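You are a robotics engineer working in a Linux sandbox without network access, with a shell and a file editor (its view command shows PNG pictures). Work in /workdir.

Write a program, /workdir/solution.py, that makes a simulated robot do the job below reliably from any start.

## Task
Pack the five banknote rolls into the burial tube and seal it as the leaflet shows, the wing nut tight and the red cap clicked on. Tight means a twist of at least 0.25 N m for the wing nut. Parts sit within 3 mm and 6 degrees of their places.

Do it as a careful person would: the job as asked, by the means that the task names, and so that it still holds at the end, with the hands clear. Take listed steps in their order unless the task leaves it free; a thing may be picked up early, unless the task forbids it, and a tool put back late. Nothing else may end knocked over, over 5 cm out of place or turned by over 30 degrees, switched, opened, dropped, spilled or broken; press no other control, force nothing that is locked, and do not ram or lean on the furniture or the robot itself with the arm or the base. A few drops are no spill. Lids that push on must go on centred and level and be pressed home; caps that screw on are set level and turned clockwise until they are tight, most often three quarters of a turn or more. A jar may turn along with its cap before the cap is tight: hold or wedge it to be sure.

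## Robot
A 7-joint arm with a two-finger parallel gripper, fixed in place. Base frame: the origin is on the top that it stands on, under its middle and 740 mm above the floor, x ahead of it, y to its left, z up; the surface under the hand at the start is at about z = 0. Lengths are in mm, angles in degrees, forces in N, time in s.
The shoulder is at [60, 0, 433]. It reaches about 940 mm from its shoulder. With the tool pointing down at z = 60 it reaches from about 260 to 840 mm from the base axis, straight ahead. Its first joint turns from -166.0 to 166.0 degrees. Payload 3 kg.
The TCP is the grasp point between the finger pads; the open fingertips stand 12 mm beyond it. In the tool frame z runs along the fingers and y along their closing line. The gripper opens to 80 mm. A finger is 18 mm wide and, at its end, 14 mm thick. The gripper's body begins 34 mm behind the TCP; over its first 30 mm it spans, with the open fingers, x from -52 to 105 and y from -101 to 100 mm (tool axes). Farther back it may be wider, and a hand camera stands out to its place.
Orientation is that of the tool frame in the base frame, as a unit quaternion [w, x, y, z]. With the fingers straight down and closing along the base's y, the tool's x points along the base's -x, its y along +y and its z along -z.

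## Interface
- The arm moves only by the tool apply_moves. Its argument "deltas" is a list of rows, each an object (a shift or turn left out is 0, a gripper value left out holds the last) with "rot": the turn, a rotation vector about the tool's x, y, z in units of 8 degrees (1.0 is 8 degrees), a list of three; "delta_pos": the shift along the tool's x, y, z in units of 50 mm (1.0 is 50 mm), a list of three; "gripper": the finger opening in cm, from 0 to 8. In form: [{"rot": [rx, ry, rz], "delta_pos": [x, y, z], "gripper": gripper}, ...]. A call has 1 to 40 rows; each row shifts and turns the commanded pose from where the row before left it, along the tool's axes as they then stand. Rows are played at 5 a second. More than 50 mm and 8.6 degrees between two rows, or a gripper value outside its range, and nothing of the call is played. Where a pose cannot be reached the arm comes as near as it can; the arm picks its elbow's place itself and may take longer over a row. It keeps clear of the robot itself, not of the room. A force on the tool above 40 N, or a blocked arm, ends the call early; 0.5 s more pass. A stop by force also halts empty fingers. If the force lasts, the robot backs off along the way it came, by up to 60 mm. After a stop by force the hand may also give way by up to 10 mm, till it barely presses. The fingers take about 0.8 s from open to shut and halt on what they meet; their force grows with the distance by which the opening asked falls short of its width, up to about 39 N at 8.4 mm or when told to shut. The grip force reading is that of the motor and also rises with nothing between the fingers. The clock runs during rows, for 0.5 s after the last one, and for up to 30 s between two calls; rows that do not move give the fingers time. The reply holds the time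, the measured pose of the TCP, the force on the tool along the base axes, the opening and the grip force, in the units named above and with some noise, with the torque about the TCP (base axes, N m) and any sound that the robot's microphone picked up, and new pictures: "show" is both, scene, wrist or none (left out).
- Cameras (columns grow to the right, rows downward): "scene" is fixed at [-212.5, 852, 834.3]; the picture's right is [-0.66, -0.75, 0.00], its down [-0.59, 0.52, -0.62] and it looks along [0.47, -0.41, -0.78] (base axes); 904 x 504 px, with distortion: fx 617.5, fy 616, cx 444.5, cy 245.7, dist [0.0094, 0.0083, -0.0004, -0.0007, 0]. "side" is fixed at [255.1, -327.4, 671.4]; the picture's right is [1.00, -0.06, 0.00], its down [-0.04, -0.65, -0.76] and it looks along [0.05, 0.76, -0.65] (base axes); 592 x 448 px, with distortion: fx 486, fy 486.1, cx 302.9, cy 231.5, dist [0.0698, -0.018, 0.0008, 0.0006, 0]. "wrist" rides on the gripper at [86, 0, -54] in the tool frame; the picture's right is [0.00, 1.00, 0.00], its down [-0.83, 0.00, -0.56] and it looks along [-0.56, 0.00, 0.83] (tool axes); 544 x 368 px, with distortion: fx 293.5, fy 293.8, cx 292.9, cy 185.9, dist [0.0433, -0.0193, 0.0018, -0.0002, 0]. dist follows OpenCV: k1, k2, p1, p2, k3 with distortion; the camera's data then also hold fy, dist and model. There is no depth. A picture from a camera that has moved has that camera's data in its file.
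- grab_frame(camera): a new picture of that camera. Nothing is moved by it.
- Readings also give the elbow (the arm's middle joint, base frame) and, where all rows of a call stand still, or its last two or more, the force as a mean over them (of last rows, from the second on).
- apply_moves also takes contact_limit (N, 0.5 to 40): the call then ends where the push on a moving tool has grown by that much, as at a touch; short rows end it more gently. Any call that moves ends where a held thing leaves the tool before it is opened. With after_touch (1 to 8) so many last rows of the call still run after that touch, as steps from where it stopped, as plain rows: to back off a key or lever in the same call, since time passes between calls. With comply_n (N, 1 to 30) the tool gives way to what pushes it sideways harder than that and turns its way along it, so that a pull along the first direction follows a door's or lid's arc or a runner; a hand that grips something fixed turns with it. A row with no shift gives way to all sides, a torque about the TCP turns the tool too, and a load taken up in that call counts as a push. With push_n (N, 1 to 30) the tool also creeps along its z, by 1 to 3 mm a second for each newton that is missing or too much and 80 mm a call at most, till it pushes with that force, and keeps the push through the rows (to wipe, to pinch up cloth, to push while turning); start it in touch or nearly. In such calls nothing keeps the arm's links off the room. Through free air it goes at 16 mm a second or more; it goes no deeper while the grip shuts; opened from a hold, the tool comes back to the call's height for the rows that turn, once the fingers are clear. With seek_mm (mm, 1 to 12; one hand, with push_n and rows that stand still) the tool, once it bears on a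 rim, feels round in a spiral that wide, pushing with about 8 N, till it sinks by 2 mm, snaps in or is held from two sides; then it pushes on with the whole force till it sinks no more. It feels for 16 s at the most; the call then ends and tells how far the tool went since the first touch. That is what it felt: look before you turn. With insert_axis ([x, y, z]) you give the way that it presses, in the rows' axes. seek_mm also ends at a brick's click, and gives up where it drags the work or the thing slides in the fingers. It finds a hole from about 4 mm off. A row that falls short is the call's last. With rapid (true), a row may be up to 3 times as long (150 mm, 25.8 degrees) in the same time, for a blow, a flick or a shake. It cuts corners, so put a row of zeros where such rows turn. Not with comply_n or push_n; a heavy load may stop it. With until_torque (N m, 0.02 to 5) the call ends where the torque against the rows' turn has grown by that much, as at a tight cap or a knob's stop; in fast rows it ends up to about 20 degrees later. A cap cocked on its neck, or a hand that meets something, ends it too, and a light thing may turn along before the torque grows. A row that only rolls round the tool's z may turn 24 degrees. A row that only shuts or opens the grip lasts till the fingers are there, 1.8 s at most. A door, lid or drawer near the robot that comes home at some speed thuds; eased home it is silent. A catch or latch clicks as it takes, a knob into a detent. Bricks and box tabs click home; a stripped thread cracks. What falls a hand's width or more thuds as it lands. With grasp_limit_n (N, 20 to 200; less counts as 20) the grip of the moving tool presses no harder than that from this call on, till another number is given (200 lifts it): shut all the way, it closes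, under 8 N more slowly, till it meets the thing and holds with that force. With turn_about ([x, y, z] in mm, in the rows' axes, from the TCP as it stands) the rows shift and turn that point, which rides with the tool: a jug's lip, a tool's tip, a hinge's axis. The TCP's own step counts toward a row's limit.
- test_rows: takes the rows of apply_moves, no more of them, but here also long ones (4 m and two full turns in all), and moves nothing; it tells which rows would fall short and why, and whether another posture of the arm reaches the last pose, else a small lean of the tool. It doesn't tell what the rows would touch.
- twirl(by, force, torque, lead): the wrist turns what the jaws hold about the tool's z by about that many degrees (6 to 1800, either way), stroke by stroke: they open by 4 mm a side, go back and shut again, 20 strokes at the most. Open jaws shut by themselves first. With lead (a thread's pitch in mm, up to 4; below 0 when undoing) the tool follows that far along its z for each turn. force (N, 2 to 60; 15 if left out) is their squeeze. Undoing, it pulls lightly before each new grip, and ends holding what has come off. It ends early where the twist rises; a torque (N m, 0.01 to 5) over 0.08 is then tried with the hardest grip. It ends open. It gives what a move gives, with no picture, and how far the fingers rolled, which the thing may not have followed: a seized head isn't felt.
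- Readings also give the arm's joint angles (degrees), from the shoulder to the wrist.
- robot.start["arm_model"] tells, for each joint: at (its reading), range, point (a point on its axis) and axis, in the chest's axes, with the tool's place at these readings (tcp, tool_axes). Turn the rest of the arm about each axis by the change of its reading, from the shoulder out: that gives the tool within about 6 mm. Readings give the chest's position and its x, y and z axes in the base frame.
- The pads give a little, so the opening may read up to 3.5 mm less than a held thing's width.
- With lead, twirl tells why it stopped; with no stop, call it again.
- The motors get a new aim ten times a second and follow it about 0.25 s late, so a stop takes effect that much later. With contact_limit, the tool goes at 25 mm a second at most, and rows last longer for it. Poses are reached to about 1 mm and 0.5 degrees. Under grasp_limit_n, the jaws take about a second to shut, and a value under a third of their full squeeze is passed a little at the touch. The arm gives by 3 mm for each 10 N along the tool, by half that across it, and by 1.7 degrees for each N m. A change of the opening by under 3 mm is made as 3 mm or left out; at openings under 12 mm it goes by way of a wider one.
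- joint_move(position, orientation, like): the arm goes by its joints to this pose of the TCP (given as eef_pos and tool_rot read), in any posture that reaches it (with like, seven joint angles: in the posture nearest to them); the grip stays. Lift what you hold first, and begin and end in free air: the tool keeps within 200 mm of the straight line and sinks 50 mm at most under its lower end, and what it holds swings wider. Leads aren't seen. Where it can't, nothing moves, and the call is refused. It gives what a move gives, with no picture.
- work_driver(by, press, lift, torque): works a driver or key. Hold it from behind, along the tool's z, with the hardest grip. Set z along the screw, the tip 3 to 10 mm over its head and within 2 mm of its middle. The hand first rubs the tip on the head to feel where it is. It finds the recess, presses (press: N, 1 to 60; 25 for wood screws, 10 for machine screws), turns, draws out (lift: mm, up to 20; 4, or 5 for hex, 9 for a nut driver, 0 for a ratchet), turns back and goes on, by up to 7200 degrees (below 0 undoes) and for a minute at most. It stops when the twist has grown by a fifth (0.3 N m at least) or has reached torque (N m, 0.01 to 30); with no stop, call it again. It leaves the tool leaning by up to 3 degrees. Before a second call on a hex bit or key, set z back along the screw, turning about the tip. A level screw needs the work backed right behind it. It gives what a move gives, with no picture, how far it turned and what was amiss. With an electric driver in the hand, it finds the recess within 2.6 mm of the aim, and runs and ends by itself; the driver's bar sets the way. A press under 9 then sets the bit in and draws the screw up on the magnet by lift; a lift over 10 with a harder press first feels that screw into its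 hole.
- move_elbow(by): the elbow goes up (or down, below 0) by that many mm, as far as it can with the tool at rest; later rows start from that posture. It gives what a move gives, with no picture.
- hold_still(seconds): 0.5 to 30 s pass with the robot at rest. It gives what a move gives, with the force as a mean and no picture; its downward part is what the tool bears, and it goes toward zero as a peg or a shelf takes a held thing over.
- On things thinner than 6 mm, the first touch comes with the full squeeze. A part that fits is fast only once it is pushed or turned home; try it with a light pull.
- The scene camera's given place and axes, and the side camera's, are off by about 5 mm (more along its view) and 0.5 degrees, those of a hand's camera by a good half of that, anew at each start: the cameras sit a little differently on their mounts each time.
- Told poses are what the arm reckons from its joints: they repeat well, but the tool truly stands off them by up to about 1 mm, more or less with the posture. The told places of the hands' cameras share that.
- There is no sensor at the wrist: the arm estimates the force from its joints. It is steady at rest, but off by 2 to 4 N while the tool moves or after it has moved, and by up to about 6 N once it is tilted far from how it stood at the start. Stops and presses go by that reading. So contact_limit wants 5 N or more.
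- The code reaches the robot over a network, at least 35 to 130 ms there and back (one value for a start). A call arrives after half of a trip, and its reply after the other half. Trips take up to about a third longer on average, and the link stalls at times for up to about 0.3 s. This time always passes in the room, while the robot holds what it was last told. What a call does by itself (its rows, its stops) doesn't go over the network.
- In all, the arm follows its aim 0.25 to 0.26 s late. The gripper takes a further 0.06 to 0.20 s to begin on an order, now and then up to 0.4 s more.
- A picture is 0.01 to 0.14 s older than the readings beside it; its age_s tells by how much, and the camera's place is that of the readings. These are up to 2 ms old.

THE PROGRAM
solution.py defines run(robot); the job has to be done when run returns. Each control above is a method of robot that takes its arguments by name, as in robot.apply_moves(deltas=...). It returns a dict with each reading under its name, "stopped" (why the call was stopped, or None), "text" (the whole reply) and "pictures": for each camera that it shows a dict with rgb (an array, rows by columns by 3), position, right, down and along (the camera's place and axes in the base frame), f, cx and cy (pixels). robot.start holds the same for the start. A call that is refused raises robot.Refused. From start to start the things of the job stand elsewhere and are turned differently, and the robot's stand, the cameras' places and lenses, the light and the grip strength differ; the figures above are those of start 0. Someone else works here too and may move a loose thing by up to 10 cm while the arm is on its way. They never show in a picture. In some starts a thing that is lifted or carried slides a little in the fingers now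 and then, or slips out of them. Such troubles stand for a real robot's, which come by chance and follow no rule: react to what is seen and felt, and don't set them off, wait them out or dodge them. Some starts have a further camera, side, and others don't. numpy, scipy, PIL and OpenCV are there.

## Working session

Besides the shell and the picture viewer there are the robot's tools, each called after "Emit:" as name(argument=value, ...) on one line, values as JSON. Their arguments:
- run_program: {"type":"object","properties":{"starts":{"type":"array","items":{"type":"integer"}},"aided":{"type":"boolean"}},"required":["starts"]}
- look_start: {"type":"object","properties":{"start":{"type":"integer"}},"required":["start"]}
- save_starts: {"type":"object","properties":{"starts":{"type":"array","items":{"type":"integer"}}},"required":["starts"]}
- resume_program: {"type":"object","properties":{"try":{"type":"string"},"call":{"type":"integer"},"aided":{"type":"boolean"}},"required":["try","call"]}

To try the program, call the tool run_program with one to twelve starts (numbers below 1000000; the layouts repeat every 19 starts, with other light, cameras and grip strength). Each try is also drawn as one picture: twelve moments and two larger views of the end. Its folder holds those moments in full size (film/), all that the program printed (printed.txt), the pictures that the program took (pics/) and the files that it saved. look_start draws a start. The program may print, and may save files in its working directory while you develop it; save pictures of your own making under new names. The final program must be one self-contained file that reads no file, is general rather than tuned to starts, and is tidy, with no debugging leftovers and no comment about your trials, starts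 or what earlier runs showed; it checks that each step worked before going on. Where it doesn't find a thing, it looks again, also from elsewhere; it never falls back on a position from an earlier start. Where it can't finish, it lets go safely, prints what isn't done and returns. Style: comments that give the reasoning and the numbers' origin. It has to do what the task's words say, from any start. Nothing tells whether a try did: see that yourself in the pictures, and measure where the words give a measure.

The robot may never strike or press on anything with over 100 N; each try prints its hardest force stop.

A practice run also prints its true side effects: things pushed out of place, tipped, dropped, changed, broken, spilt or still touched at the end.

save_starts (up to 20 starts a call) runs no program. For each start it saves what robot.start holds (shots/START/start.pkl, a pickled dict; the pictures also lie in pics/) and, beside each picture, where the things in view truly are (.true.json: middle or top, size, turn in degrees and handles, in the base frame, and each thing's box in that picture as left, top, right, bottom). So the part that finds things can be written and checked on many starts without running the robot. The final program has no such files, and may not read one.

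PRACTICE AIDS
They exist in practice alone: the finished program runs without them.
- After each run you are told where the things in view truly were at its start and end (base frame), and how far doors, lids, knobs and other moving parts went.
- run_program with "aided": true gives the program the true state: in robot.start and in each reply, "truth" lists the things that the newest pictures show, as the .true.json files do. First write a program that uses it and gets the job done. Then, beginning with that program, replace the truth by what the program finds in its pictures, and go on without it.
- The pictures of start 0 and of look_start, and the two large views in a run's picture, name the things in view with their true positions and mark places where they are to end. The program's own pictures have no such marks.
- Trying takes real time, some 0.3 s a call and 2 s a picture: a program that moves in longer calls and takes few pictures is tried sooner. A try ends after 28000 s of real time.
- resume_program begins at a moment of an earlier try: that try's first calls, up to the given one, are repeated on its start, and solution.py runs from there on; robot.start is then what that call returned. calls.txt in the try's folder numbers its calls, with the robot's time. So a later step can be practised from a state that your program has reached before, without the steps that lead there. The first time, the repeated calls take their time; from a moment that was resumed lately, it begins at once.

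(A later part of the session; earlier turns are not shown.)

```bash
cd /workdir; cat src/g_plan.py src/h_hand.py
```

```text
# ---------------------------------------------------------------------------------------------
# Ways to hold the parts, and the choice among them

PAD, FINGERTIP = 4.3, 12.0      # the middle and the end of the 18 x 15.5 mm pads, beyond the TCP


def pad_drop(lean):
    """How far the pads' lowest corner is under their middle."""
    return 7.75 * np.cos(np.radians(lean)) + 9 * abs(np.sin(np.radians(lean)))


def pinch(pad, lean, heading=0):
    """The hand pose that has the pads' middle at a point."""
    return shift(pad) @ stance(heading, lean) @ shift(-Z * PAD)


def endwise(middle, above):
    """The hand pose that has the pads on the two ends of a lying part, so far above its axis."""
    return shift(Z * middle) @ turn(X * 90) @ pinch(Z * above, 0)


class Hold:
    """The tool's pose in a part's frame. The part is width wide there; the jaws come and go with
    spare mm more."""

    def __init__(self, T, width, spare=14, cost=0.0):
        self.T, self.width, self.spare, self.cost = T, width, spare, cost


# With the fingers straight down the rod would strike the palm long before the big parts are home.
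# Leaning by about 40 degrees lets it pass between the palm and the camera. Lying parts are taken
# with the hand leaning one way, so that it leans the other way once they stand; a lean of 90 only
# serves to lay them down elsewhere.
STEEP = (38, 43, 47)
HOLDS = {
    "ring": [Hold(pinch((0, y, pad_drop(a) - 2), a), 6, 16) for a in STEEP for y in (-55, 55)],
    "puck": [Hold(pinch((2, 0, pad_drop(a) + z), a), 54, cost=4 * z) for a in STEEP[:2] + (0, 20, -20) for z in (2, 5)],
    "carrier": [Hold(pinch((1, 0, 42), a, heading), 16) for a in STEEP[:2] for heading in range(0, 72, 12)],
    "roll": [Hold(pinch((2 * np.sign(a), 0, 57 if abs(a) < 40 else 52), a), 24, 13, 0.2 * abs(a))
             for a in (12, 24, 34, 44, 62, 0, -28, -43, -52)]
    + [Hold(pinch((x, 0, 32.5), 90), 24, 13, 20 + 3 * x) for x in (0, 5)] + [Hold(endwise(32.5, 2), 65, 13, 60)],
    "pipe": [Hold(pinch((0, y, 104), a), 3, 16) for a in STEEP[:2] for y in (-53.6, 53.6)],
    "lid": [Hold(pinch((1, 0, pad_drop(a) + 18), a), 41) for a in STEEP[:2]],
    "washer": [Hold(pinch((0, 0, pad_drop(a) + 1.6), a), 30, cost=0.5 * abs(a)) for a in (0, 10, -10, 20, -20, 30)],
    "nut": [Hold(pinch((0, 0, pad_drop(0) + 1.6), 0), 18)],
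    "cap": [Hold(pinch((6 * np.sign(a), 0, 15), a), 15, cost=0.3 * abs(a)) for a in (-43, -50, -58, 62, 70)]
    + [Hold(pinch((0, 0, 20), 0), 15), Hold(pinch((2.5, 0, 11), 90), 15, cost=20), Hold(endwise(11.5, 2.5), 23, cost=30)],
}
SYMMETRY = {"carrier": 72, "nut": 180}      # all others are round; they are tried every 10 degrees


class Goal:
    """A pose for a part. The part goes in straight down through its last depth mm, and is let go
    between fall[0] and fall[1] mm above the pose."""

    def __init__(self, T, depth=0.0, fall=(0.0, 0.0), cost=0.0, peek=False):
        self.T, self.depth, self.fall, self.cost, self.peek = T, depth, fall, cost, peek


class Berth:
    """Where the hand takes or leaves a part that is turned so at its goal: the hand's pose when it
    is clear above it (top), and the posture that the joint move there ends in."""

    def __init__(self, cost, goal, turned_by, top, q):
        self.cost, self.goal, self.turned_by, self.top, self.q = cost, goal, turned_by, top, q


def room(tools, opening, things):
    """The gap that hand poses leave. The body needs 2.5 mm more than the fingers, being farther
    from the camera; table and board are so well known that fingertips may come 3 mm nearer."""
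    floors = [t for t in things if t.shape in (TABLE, BOARD)]
    tips = put(tools, finger_points(opening))
    return np.min([gap(put(tools, HAND_BODY), things, far=8) - 2.5, gap(tips, floors, far=2) * 3,
                   gap(tips, [t for t in things if t not in floors], far=6)], axis=0)


TIGHT = 1.5     # the least room to plan with: the arm is true to about 1 mm


def lowest_lift(tools, opening, things, fall):
    """For each hand pose, the least lift within fall that leaves room, and the room there. Things
    stand on the table, so room only grows with the lift."""
    def lifted(heights):
        return room(tools + heights[:, None, None] * (shift(Z) - np.eye(4)), opening, things)

    low, high = (np.full(len(tools), float(h)) for h in fall)
    high = np.where(lifted(low) >= TIGHT + 0.5, low, high)
    while (high - low).max() > 0.4:
        middle = (low + high) / 2
        good = lifted(middle) >= TIGHT + 0.5
        low, high = np.where(good, low, middle), np.where(good, middle, high)
    return high, lifted(high + 3 * (high > fall[0]))


def aloft(tool, points, things):
    """The hand pose raised till the points are at travel height and well clear of all."""
    tool = raised(tool, max(20, TRAVEL_HEIGHT - put(tool, points)[:, 2].min()))
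    for _ in range(14):
        if gap(put(tool, points), things) > 20:
            break
        tool = raised(tool, 12)
    return tool


def best_berth(shape, hold, goals, things, near, taken=None):
    """The best way to have the hand at one of the goals with this hold, or None. taken is the part
    itself where it is still to be taken."""
    opening = hold.width + (hold.spare if taken else 8)
    turns, options = [turn(Z * a) for a in range(0, 360, SYMMETRY.get(shape.name, 10))], []
    for goal in goals:
        tools = goal.T @ np.array(turns) @ hold.T
        keep = np.flatnonzero((tools[:, 2, 2] < 0.1) & (np.abs(tools[:, 2, 1]) < 0.37))     # jaws about level
        if len(keep):
            keep = keep[room(shift(Z * goal.fall[1]) @ tools[keep], opening, things) >= TIGHT]
        if len(keep):
            lifts, rooms = lowest_lift(tools[keep], opening, things, goal.fall)
            costs = goal.cost + 0.5 * lifts + 8 * np.clip(4.5 - rooms, 0, None) + 60 * np.abs(tools[keep, 2, 1])
            options += [(cost, goal, turns[k], raised(tools[k], lift)) for cost, k, lift in zip(costs, keep, lifts)]
    points = np.concatenate([hand_points(80)[::3], put(inv(hold.T), shape.skin)])
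    best = None
    for cost, goal, turned_by, tool in sorted(options, key=lambda o: o[0]):
        if best and cost + 10 > best.cost:
            break
        if not len(postures(tool)):
            continue
        top = aloft(raised(goal.T @ turned_by @ hold.T, goal.depth), points, things)
        way = np.array(between(tool, top, 15, 10))
        if min(room(way, opening, things).min(), room(tool[None], hold.width, things)[0] + 1) < TIGHT:
            continue
        if taken and room(way[:4], opening, [taken]).min() < 1:
            continue
        # From beside the rod the camera sees its tip, which the part hides from straight above.
        ahead = unit((tool[:3, 3] - put(tool, X)) * [1, 1, 0])
        gate = shift(ahead * (shape.high[0] + 30) * (goal.peek and tool[2, 0] > -0.35)) @ top
        found = best_posture([tool, top, gate], things, near) if gap(put(gate, points), things + [TRUNK]) > 12 else None
        if found and (best is None or cost + found[0] < best.cost):
            best = Berth(cost + found[0], goal, turned_by, top, found[1][-1])
    return best


def nut_holds(nut, things):
    """Holds for a nut however it lies or leans: level jaws across its hub or its wing tips, as low
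    as there is room. Best are those where both points of contact lie well inside the pads."""
    holds = []
    for touch in np.array([(0, 9, 7), (24.5, 0, 16)]):
        P = put(nut.T, [touch, touch * [-1, -1, 1]])
        span = P[0] - P[1]
        for side, lean in itertools.product((90, -90), (-26, -13, 0, 15, 30, 40, 48)):
            ahead = np.cross(Z, unit(span))
            tools = np.array([pinch(P.mean(0) + ahead * way, lean, heading_of(span) + side) for way in (0, -3, 3)])
            lifts, clear = lowest_lift(tools, norm(span[:2]) + 14, things, (0, 12))
            tools[:, 2, 3] += lifts
            inside = ([9, 7.75] - np.abs(put(inv(tools), P)[..., ::2] - [0, PAD])).min((1, 2)) - 99 * (clear < TIGHT)
            if inside.max() > -0.5 and abs(unit(span)[2]) < 0.4:    # steeper, it would slide on the pads
                holds.append(Hold(inv(nut.T) @ tools[inside.argmax()], norm(span[:2]), cost=50 - 5 * inside.max()))
    return holds


def best_transfer(parts, goals, things, near):
    """The best of these parts to take, with its hold and the berths for taking it and for leaving
    it at one of the goals; or None."""
    best, leaves, holds = (np.inf,), {}, HOLDS[parts[0].name]
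    if parts[0].name == "nut":
        holds = holds + nut_holds(parts[0], [t for t in things if t is not parts[0]])
    for hold, part in itertools.product(holds, parts):
        leave = leaves.get(hold, False)
        if leave is None or hold.cost + (leave.cost if leave else 5) + 8 > best[0]:
            continue
        take = best_berth(part.shape, hold, [Goal(part.T)], [t for t in things if t is not part], near, part)
        if take and not leave:
            leave = leaves[hold] = best_berth(part.shape, hold, goals, things, take.q)
        if take and leave and hold.cost + take.cost + leave.cost < best[0]:
            best = hold.cost + take.cost + leave.cost, part, hold, take, leave
    return best[1:] or None


# ---------------------------------------------------------------------------------------------
# Taking parts and putting them down

# The squeeze in N: gentle for paper and for the thin cap, the gripper's full force for the rest.
FULL_SQUEEZE = 200
SQUEEZE = {"roll": 26, "cap": 26}
TOUCH = 7       # N; the force reading is off by up to 4 N while the arm moves


def unspun(found, before):
    """A round part's turn about its own axis cannot be seen, so it stays as it was taken to be."""
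    if found.name in SYMMETRY:
        return found
    return Thing(found.shape, pose(swing(before.T[:3, 2], found.T[:3, 2])[:3, :3] @ before.T[:3, :3], found.T[:3, 3]))


class Hands(Bench):
    def relocated(self, thing, views):
        """The thing as fresh pictures show it, close to where it was thought to be."""
        others, small = self.screens(thing), thing.name in SMALL
        flat = abs(wrap(tilt_of(thing.T), 90)) < 0.5
        slack = np.array([2, 2, 0, 0, 0, 5] if flat else [2, 2, 1, 2, 2, 4])
        found = thing
        for size in (1, 0.4) if small else ():
            found = best_motion(found, shakes(found.middle, size * slack), views, others, "fine")[1]
        found = fit(found, views, others, 1.5 * slack, (2, 1.5) if small else (5, 3.5, 2.5, 1.5))
        merit, sights = merit_of(found, views[-1:], others), evidence(found, views[-1:], others)[1]
        self.trace("relocated", thing=thing, found=found, views=views, merit=merit, sights=sights)
        if sights > 0.25 and merit < 0.7 * sure(thing.name):
            raise Trouble(f"the {thing.name} is not where it was")
        return self.replace(thing, unspun(found, thing))

    def take(self, thing, hold, berth):
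        """Go over the thing, look again from two heights, grip it and lift it."""
        arm, opening = self.arm, hold.width + hold.spare
        self.travel(berth.q)
        views = [self.look(opening=80)]
        self.review(views[0], thing)
        thing = self.relocated(thing, views)
        above = raised(thing.T @ berth.turned_by @ hold.T, 60)
        if arm.aim[2, 3] > above[2, 3] + 30:
            wide = room(np.array(between(above, arm.aim, 20, 10)), 80, self.things()).min() > 3
            arm.glide(above, opening=80 if wide else opening)
            views.append(self.look())
            self.review(views[-1], thing)
            thing = self.relocated(thing, views)
        tool = thing.T @ berth.turned_by @ hold.T
        if room(tool[None], opening, self.things(thing))[0] < 0.8:
            tool = raised(tool, lowest_lift(tool[None], opening, self.things(thing), (0, 1.5))[0][0])
        if room(np.array(between(arm.aim, tool, 10, 10)), opening, self.things(thing)).min() < 0.3:
            raise Trouble(f"there is no room to take the {thing.name}")
        arm.glide(raised(tool, min(30, arm.aim[2, 3] - tool[2, 3])), opening=opening, speed=60)
        stopped = arm.move(tool, speed=25, contact_limit=TOUCH + 1)
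        if stopped and norm(arm.tool[:3, 3] - tool[:3, 3]) > 2:
            raise Trouble(f"the fingers met something on the way to the {thing.name}")
        self.hold, arm.clicked = hold, False
        arm.grip(0, grasp_limit_n=SQUEEZE.get(thing.name, FULL_SQUEEZE))
        self.trace("gripped", goal=tool)
        if not self.grips():
            arm.grip(opening)
            raise Trouble(f"the {thing.name} is not between the fingers")
        self.loose.remove(thing)
        self.held = Thing(thing.shape, inv(tool) @ thing.T @ berth.turned_by)
        arm.glide((raised(arm.aim, 12), 40), raised(arm.aim, berth.top[2, 3] - arm.aim[2, 3]), speed=120, loaded=True)

    def grips(self):
        """The pads give and have grooves, so the opening may read up to 3.5 mm too little."""
        return max(1, self.hold.width - 5) < self.arm.width < self.hold.width + 3

    def study_load(self, view):
        """Measure how the part sits in the fingers."""
        tool = self.arm.tool
        thing = self.held.moved(tool)
        if hidden(thing.skin, view.eye, self.things(), 1).mean() > 0.15:
            return      # the rod can get between the camera and the load
        found, merit = pose_in_hand(thing, view, tool, put(tool, Z * PAD))
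        self.trace("in hand", thing=thing, found=unspun(found, thing), views=[view], merit=merit)
        if not self.grips() or merit < 0.13:
            raise Trouble(f"the {thing.name} is not seen in the hand")
        self.held = unspun(found, thing).moved(inv(tool))

    def stack_error(self, view):
        """Where this picture shows the foot and what is built on it, as a motion from where they
        are thought to be. It takes up the arm's own error in this posture."""
        group = [self.foot, self.frame] + self.built
        motion = correction(group, [view], self.screens(*group), [2, 2, 0.5, 0.1, 0.1, 0.3], (4, 3, 2, 1.5))
        self.trace("stack", thing=self.foot, found=self.foot.moved(motion), views=[view], group=[t.moved(motion) for t in group])
        return motion

    def turn_carrier(self, motion, goal):
        """Note that the carrier has moved, with its rolls and the goal in one of its cups."""
        self.built[2:], goal.T = [t.moved(motion) for t in self.built[2:]], motion @ goal.T

    def watch_carrier(self, view, goal):
        """The carrier has play on the rod and turns freely; a picture tells how it stands now."""
        error, others = self.stack_error(view), self.screens(*self.built[2:])
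        carrier = self.built[2].moved(error)
        motion = best_motion(carrier, slides(carrier.T, [0], [0], range(-20, 21)), [view], others)[1].T @ inv(carrier.T)
        group = [t.moved(motion @ error) for t in self.built[2:]]
        motion = correction(group, [view], others, [0.5, 0.5, 0, 0, 0, 2], (3, 2, 1.5)) @ motion
        self.trace("cups", thing=carrier, found=carrier.moved(motion), views=[view], group=[t.moved(motion @ error) for t in self.built[2:]])
        self.turn_carrier(inv(error) @ motion @ error, goal)

    def aim_load(self, berth):
        """Look at the load and at its goal; returns the hand pose that would seat it."""
        view, goal = self.look(), berth.goal
        self.study_load(view)
        if goal.depth and self.held.name == "roll":
            self.watch_carrier(view, goal)
        return (self.stack_error(view) if goal.depth else np.eye(4)) @ goal.T @ berth.turned_by @ inv(self.held.T)

    def bring(self, berth):
        """Carry the part to just above where it first meets something; returns the seating pose."""
        self.travel(berth.q)
        seat, depth = self.aim_load(berth), berth.goal.depth or berth.goal.fall[1]
        way = [raised(seat, max(berth.top[2, 3] - seat[2, 3], depth + 12)), raised(seat, depth + 8)]
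        if room(np.array(between(*way, 10, 10)), self.arm.width, self.things()).min() < 0:
            raise Trouble(f"there is no room for the hand with the {self.held.name}")
        self.arm.glide(*way, speed=120)
        if berth.goal.depth:
            seat = self.aim_load(berth)
            self.arm.glide(raised(seat, depth + 4), speed=30)
        return seat

    def lower(self, berth, seat):
        """Lower the part till it is home, or as far as the hand has room. Where it catches on a
        rim, feel round for the way in."""
        arm, name, goal = self.arm, self.held.name, berth.goal
        (lift,), (clear,) = lowest_lift(seat[None], self.hold.width + 8, self.things(), goal.fall)
        if clear < 0 and goal.depth:
            raise Trouble(f"there is no room for the hand with the {name}")
        for feel in (True, True, False):
            slow = raised(seat, max(lift, arm.tool[2, 3] - seat[2, 3] - 10))
            stopped = arm.move((slow, 12), raised(seat, lift or -2.5), speed=25, contact_limit=TOUCH, loaded=True)
            self.trace("lowered", goal=seat, lift=lift)
            if not self.grips():
                raise Trouble(f"the {name} left the fingers on its way in")
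            if not stopped or arm.tool[2, 3] < seat[2, 3] + max(lift + 2.5, 4 if goal.peek else 6):
                return
            if not (feel and goal.depth):
                raise Trouble(f"the {name} does not go down to its place")
            arm.move(rest=2, loaded=True, push_n=8, seek_mm=3, insert_axis=(-arm.tool[2, :3]).tolist())
            self.trace("felt", goal=seat, text=arm.reply["stopped"])
            arm.aim = arm.tool
            seat = shift((arm.tool[:3, 3] - seat[:3, 3]) * [1, 1, 0]) @ seat

    def press(self, force, way):
        """Press straight down, slowly as the stop comes 0.25 s late. The arm gives by a third of a
        millimetre for each newton."""
        self.arm.move(raised(self.arm.aim, -way - force / 3 - 2), speed=6, contact_limit=force, loaded=True)
        self.trace("pressed", text=self.arm.reply["stopped"])

    def let_go(self, height):
        """Open just enough, and leave straight up."""
        arm = self.arm
        arm.grip(self.hold.width + 8)
        self.held = None
        arm.aim = arm.tool if arm.astray() else arm.aim
        arm.glide((raised(arm.aim, 16), 40), raised(arm.aim, max(20, height - arm.aim[2, 3])))

    def back_off(self):
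        """After trouble: up and clear. A load that is gone has fallen about where it was."""
        arm = self.arm
        arm.move(rest=2, loaded=True)
        if self.held and not self.grips():
            lost, self.held = self.held.moved(arm.tool), None
            self.loose.append(lost.moved(shift(Z * (self.level(lost.middle) - lost.skin[:, 2].min()))))
        top = aloft(arm.tool, self.body(), self.things())
        arm.move((raised(arm.tool, 16), 40), top, speed=100)

    def trace(self, *what, **data):
        pass
```

```bash
cd /workdir; cat src/i_job.py
```

```text
# ---------------------------------------------------------------------------------------------
# The job

# The hand cannot follow these parts all the way down beside the rod; they slide the rest (mm).
FALL = {"ring": 25, "puck": 65, "carrier": 20, "roll": 11}

TIGHT_TWIST = 0.5       # N m: twice the 0.25 asked for, as one reading is only good to 0.15
WINGS_CLEAR = 62        # the opening that lets the jaws swing round the wings


class Job(Hands):
    def goals(self, name):
        if name == "roll":
            # The cups on the robot's side are hardest to reach, so they are filled while the
            # cups beside them are still empty.
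            cups = sorted((self.built[2].T @ shift(cup + Z * CUP_FLOOR) for cup in CUPS), key=lambda T: norm(T[:3, 3] - SHOULDER))
            free = [T for T in cups if gap(put(T, [30 * Z]), self.built[3:]) > 10]
            return [Goal(free[0], CUP_RIM - CUP_FLOOR, (0, FALL[name]))]
        return [Goal(self.foot.T @ shift(Z * SEATS[name]) @ turn(Z * yaw), ROD_TIP - SEATS[name], (0, FALL.get(name, 3)), peek=True)
                for yaw in (range(0, 180, 15) if name == "nut" else [0])]

    # -- Finding the next part

    def examine(self, name, place, *old):
        """Close looks for a part near a place: from above, then at a slant, which tells its height
        and which end is which. What is found takes the old one's place among the loose things."""
        views, facing = [], None
        for lean in (25, 2, 2):
            views.append(self.look_at(place, 215 if SHAPES[name].radius < 40 else 300, facing, 180, lean))
            merit, thing = (self.search(name, views, place, old) or [(0, None)])[0]
            self.trace("examined", thing=(old or [thing])[0], found=thing, views=views, merit=merit)
            if merit < (0.5 if len(views) == 1 else 1) * sure(name):
                break
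            place, lying, clear = thing.middle, abs(thing.T[2, 2]) < 0.7, 1
            if name == "cap" or name == "roll" and lying:
                thing, clear = right_way_up(thing, views, self.screens(*old))
                self.trace("ends", thing=thing, found=thing, views=views, clear=clear)
            needed = 3 if name in ("washer", "nut") and tilt_of(thing.T) > 1 else 2
            if len(views) >= needed and (clear > 0.05 or len(views) == 3 and name == "roll"):
                self.loose = [t for t in self.loose if t not in old] + [thing]
                return True
            # The cap's hole shows from its ends, a roll's print from its sides.
            facing = heading_of(thing.T[:, 2]) + 90 * (name != "cap") if lying else heading_of(-self.arm.tool[:, 0]) + 90
        self.loose = [t for t in self.loose if t not in old]
        return False

    def find(self, name):
        """The parts of this name that are surely seen. If there are none, those in doubt get a
        close look; then the whole table is searched again, each time from elsewhere."""
        def known(doubt):
            return [t for t in self.loose if t.name == name and t.doubt == doubt]

        for thing in () if known(False) else known(True):
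            self.examine(name, thing.middle, thing)
        for x, facing in ((0, 90), (-170, 0), (150, 0)):
            if known(False):
                break
            for _, guess in self.search(name, self.sweep(x, facing))[:3]:
                if self.examine(name, guess.middle):
                    break
        if not known(False):
            raise Trouble(f"the {name} is nowhere to be seen")
        return known(False)

    # -- Getting it into the hand

    def free_places(self, shape, *but):
        """Open places on the board, the most open and the best to reach first."""
        grid = put(self.board.T, level_grid(np.arange(-110, 111, 20.0), np.arange(-310, 311, 20.0), BOARD_TOP)).reshape(-1, 3)
        things = self.things(self.table, self.board, *but)
        low, high = (gap(grid[:, None] + Z * z, things, far=far) for z, far in ((8, 70), (110, 160)))
        merit = low + 0.5 * high - 0.15 * np.abs(norm(grid - SHOULDER * [1, 1, 0], axis=1) - 400)
        places = []
        for k in np.argsort(-merit):
            if low[k] > shape.high[0] + 10 and all(norm(grid[k] - p) > 70 for p in places):
                places.append(grid[k])
        return places[:5]

    def rests(self, shape, *but):
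        """Goals at open places: first standing, then also lying for the parts that can."""
        lying = turned([tipped(LYING[shape.name])], 60) if shape.name in LYING else []
        for attitudes in (turned(UPRIGHT, 30 if shape.name in SYMMETRY else 360, SYMMETRY.get(shape.name, 360)), lying):
            for place, R in itertools.product(self.free_places(shape, *but), attitudes):
                yield Goal(pose(R, place - R @ shape.middle * [1, 1, 0] - Z * (shape.skin @ R[2]).min()), fall=(0, 4))

    def restage(self, parts, goals):
        """Set one of the parts down at an open place, from where it can be taken to its goal."""
        for rest in self.rests(parts[0].shape, *parts[:len(parts) == 1]):
            plan = best_transfer(parts, [rest], self.things(), self.arm.q)
            if plan and best_transfer([Thing(plan[0].shape, rest.T)], goals, self.things(plan[0]), plan[3].q):
                self.trace("restage", place=rest.T[:3, 3], hold=plan[1])
                self.take(*plan[:3])
                self.loose.append(self.deliver(plan[3]))
                return
        raise Trouble(f"the hand finds no way to take the {parts[0].name}")

    def fetch(self, name):
        """Take a part in a hold that gets it to its place; returns the berth there."""
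        for _ in range(2):
            parts, goals = self.find(name), self.goals(name)
            plan = best_transfer(parts, goals, self.things(), self.arm.q)
            if plan:
                self.trace("plan " + name, hold=plan[1], take=plan[2].cost, leave=plan[3].cost)
                self.take(*plan[:3])
                return plan[3]
            self.restage(parts, goals)
        raise Trouble(f"the hand finds no way to put the {name} in its place")

    def way_to(self, goals):
        """A berth at one of the goals for the load as it sits in the hand now, or None."""
        return best_berth(self.held.shape, Hold(inv(self.held.T), self.hold.width), goals, self.things(), self.arm.q)

    def set_aside(self):
        """Put the load down at an open place."""
        for rest in self.rests(self.held.shape):
            rest.fall = (0, 8)
            berth = self.way_to([rest])
            if berth:
                thing = self.deliver(berth)
                self.loose.append(Thing(thing.shape, thing.T, doubt=True))
                return
        raise Trouble(f"there is no place to put the {self.held.name} down")

    # -- Putting it in its place

    def square_carrier(self, goal):
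        """A roll that goes in off centre turns the carrier; it serves as a crank to turn it back.
        Its play in the cup takes up one degree."""
        self.watch_carrier(self.look(), goal)
        off = wrap(heading_of(self.built[2].T[:, 0]) - self.heading, 72)
        if abs(off) > 1.5:
            rod, cup = self.foot.T[:3, 3], goal.T[:3, 3]
            way = put(about(rod, turn(-Z * (off + np.sign(off)))), cup) - cup
            self.arm.move(shift(way) @ self.arm.aim, speed=8, contact_limit=TOUCH, loaded=True)
            self.trace("cranked", off=off)
            self.watch_carrier(self.look(), goal)

    def deliver(self, berth):
        """Bring the held part to a berth and leave it there; returns it as it should stand."""
        shape, goal = self.held.shape, berth.goal
        try:
            self.lower(berth, self.bring(berth))
            if goal.depth and shape.name == "roll":
                self.square_carrier(goal)
            if goal.depth and shape.name == "lid":
                self.press(24, 3)
        except Trouble:     # what slips out right over its place may still land in it
            if self.grips() or norm((self.held.moved(self.arm.tool).T - goal.T)[:2, 3]) > 10:
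                raise
        self.let_go(berth.top[2, 3])
        return Thing(shape, goal.T @ berth.turned_by)

    def sight(self, thing, view):
        """A part that should be at its place on the stack: as it fits best there, and as it fits
        best hanging higher up, each with its merit."""
        error, others = self.stack_error(view), self.screens()
        seated = fit(thing.moved(error), [view], others, [1, 1, 0.5, 0.5, 0.5, 3], (3, 2, 1.5))
        hung = best_motion(seated, np.array([shift(Z * h) for h in np.arange(4, 70, 1.5)]), [view], others)[1]
        hung = fit(best_motion(hung, shakes(hung.middle, [1, 1, 2, 4, 4, 3]), [view], others)[1], [view], others, [2, 2, 3, 4, 4, 4], (3, 2, 1.5))
        self.trace("placed", thing=thing, found=seated, views=[view], merit=merit_of(seated, [view], others), sights=evidence(seated, [view], others)[1],
                   free=merit_of(hung, [view], others), dz=hung.middle[2] - seated.middle[2], tilt=tilt_of(hung.T))
        return [(merit_of(t, [view], others), unspun(t.moved(inv(error)), thing)) for t in (seated, hung)]

    def confirm(self, thing):
        """See that the part is at its place, if need be from a second side, and count it as built.
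        If it isn't, it counts as loose again."""
        for facing in (None, 90, 135):
            view = (self.look(opening=80) if facing is None else
                    self.look_at(thing.middle, 220, heading_of(-self.arm.tool[:, 0]) + facing, 180, 10))
            (merit, seated), (other, hung) = self.sight(thing, view)
            if other > 1.15 * merit and hung.middle[2] - thing.middle[2] < 3.5 and tilt_of(hung.T) < 6:
                merit, seated = other, hung
            if merit > sure(thing.name) and other < 1.15 * merit:
                self.built.append(seated)
                return True
        self.loose.append(hung if other > 1.2 * sure(thing.name) else Thing(thing.shape, thing.T, doubt=True))
        return False

    def add(self, name, attempt):
        """One attempt to put a part in its place. One that is still held is first tried as it is."""
        berth = self.way_to(self.goals(name)) if self.held and attempt % 3 else None
        if self.held and not berth:
            self.set_aside()
        return self.confirm(self.deliver(berth or self.fetch(name)))

    # -- Screwing the nut down and pressing the cap on

    def hover(self, tool, rolls):
        """Go 50 mm over a pose with the fingers down, turned so that the hand can then roll
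        through these angles; returns the pose so turned."""
        ways = []
        for start in (tool @ turn(Z * yaw) for yaw in range(0, 360, 20)):
            found = best_posture([start @ turn(Z * angle) for angle in rolls] + [raised(start, 50)], self.things(), self.arm.q)
            ways += [(found[0], found[1][-1], start)] if found else []
        if not ways:
            raise Trouble("the hand cannot get over the rod")
        _, q, start = min(ways, key=lambda way: way[0])
        self.travel(q)
        return start

    def watch_nut(self):
        """Measure the nut's turn and height on the rod; returns it as the arm has to aim at it."""
        view, nut = self.look(opening=80), self.built.pop()
        error, others = self.stack_error(view), self.screens()
        down = Thing(nut.shape, error @ self.foot.T @ shift(Z * NUT_DOWN))
        steps = np.array([shift(Z * height) for height in range(9)])
        merit, found = max((best_motion(Thing(nut.shape, down.T @ turn(Z * yaw)), steps, [view], others, "fine")
                            for yaw in range(0, 180, 4)), key=lambda f: f[0])
        found = fit(found, [view], others, [0.4, 0.4, 1, 0, 0, 3], (2, 1.5))
        self.trace("nut", thing=down, found=found, views=[view], merit=merit_of(found, [view], others))
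        seen = merit_of(found, [view], others) > 0.7 * sure("nut")
        self.built.append(found.moved(inv(error)) if seen else nut)
        if not seen:
            raise Trouble("the nut is not seen on the rod")
        return found

    def pull_tight(self):
        """Turn on in small steps while the nut resists; returns whether it is tight. The twist
        grows by about 0.02 N m a degree, and is judged by the mean of four readings."""
        twists = []
        while len(twists) < 4 or len(twists) < 18 and 0.2 < np.mean(twists[-4:]) < TIGHT_TWIST:
            self.arm.move(self.arm.aim @ turn(Z * 3), rest=2, loaded=True)
            twists.append(self.arm.reply["torque"][2])
        self.trace("pulled", twists=str(twists))
        return np.mean(twists[-4:]) >= TIGHT_TWIST

    def stroke(self, start):
        """Grip the hub and roll clockwise to half a turn past start; returns whether it is tight."""
        arm = self.arm
        arm.grip(0, grasp_limit_n=FULL_SQUEEZE)
        if arm.width < self.hold.width - 5:
            raise Trouble("the nut is not between the fingers")
        for _ in range(8):
            done = 90 + twist(start @ turn(Z * 90), arm.aim)[2]
            marks = [start @ turn(Z * angle) for angle in (90, 180) if angle > done + 2]
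            if not marks or not arm.move(*marks, until_torque=0.35, loaded=True):
                break
            if self.pull_tight():
                return True
        return False

    def tighten(self, attempt):
        """Screw the nut down by half turns; after each the jaws are square to the wings again.
        The wrist needs 60 degrees more for the last pull."""
        arm, self.hold = self.arm, HOLDS["nut"][0]
        start = self.hover(self.built[-1].T @ self.hold.T, (240, 120, 0))
        tool = self.watch_nut().T @ self.hold.T
        square = heading_of((inv(start) @ tool)[:, 0]) % 180
        start = pose(start[:3, :3], tool[:3, 3])
        arm.glide(*(raised(start, 50) @ turn(Z * square * share) for share in (0.5, 1)), opening=WINGS_CLEAR)
        if arm.move((raised(arm.aim, -25), 100), raised(arm.aim, -50), speed=25, contact_limit=TOUCH + 1):
            raise Trouble("the fingers met something on the way to the nut")
        tight = False
        try:
            # The hand follows the nut down, but stays clear of the washer.
            lowest = put(self.foot.T, Z * NUT_DOWN)[2] + self.hold.T[2, 3]
            for _ in range(18):     # 7.5 mm of thread take 12 half turns
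                tight = self.stroke(start)
                if tight:
                    break
                arm.grip(WINGS_CLEAR)
                arm.glide(start @ turn(Z * 90), start, sweep=8 if arm.astray() else 20)
                start = raised(start, -min(THREAD_PITCH / 2, max(0, start[2, 3] - lowest)))
                arm.glide(start, loaded=True)
        finally:
            arm.grip(WINGS_CLEAR)
        arm.glide((raised(arm.aim, 25), 60), raised(arm.aim, 50))
        self.watch_nut()
        return tight and self.built[-1].T[2, 3] - self.foot.T[2, 3] < NUT_DOWN + 2.5

    def click_cap(self, attempt):
        """Press the cap home with the shut fingertips; such fits take up to about 25 N. It is on
        once it has clicked, or if the hardest press still leaves it at the height of its place."""
        arm, home = self.arm, Thing(SHAPES["cap"], self.goals("cap")[0].T)
        tool = self.hover(shift(put(home.T, Z * (home.shape.high[2] + FINGERTIP))) @ stance(0), (0,))
        tool = self.stack_error(self.look(opening=80)) @ tool
        arm.grip(0, grasp_limit_n=SQUEEZE["cap"])
        arm.glide(raised(tool, 18), speed=60)
        arm.move(raised(tool, -3), speed=12, contact_limit=TOUCH)
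        self.trace("touched", goal=tool)
        self.press(min(30 + 4 * attempt, 38), max(0, arm.tool[2, 3] - tool[2, 3]))
        height = arm.tool[2, 3] - tool[2, 3]
        self.trace("cap", goal=tool, clicked=arm.clicked)
        arm.glide(raised(tool, 50), speed=60)
        self.built.pop()
        return self.confirm(home) and (arm.clicked or attempt >= 2 and height < 0.8)

    # -- The whole

    def persist(self, name, work):
        """Try a step till it has worked. After trouble, what was known of the part is in doubt."""
        for attempt in range(7):
            try:
                if work(attempt):
                    return
                print(f"The {name} is not yet as it should be.")
            except Trouble as trouble:
                print(f"Trouble with the {name}: {trouble}.")
                self.back_off()
                for thing in self.loose:
                    thing.doubt |= thing.name == name
        raise Trouble(f"seven attempts with the {name} failed")

    def steps(self):
        """The leaflet's steps: what each does, the part it is about, and one attempt at it."""
        for name in ["ring", "puck", "carrier"] + ["roll"] * 5 + ["pipe", "lid", "washer", "nut", "cap"]:
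            yield f"put the {name} on", name, partial(self.add, name)
            if name == "nut":
                yield "tighten the nut", name, self.tighten
        yield "click the cap home", "cap", self.click_cap

    def withdraw(self):
        """Let go of any load, on something that bears it, and take the hand clear."""
        if self.held:
            try:
                self.set_aside()
            except Trouble:
                self.arm.move(raised(self.arm.tool, -self.arm.tool[2, 3]), speed=25, contact_limit=TOUCH)
                self.let_go(TRAVEL_HEIGHT)
        self.arm.move(raised(self.arm.tool, 60), speed=100)


def run(robot):
    job = Job(robot)
    steps = list(job.steps())
    try:
        job.survey()
        while steps:
            job.persist(*steps[0][1:])
            steps.pop(0)
        print("The tube is packed and sealed.")
    except Trouble as trouble:
        print(f"Stopped: {trouble}. Not done: {', '.join(step[0] for step in steps)}.")
    job.withdraw()
```

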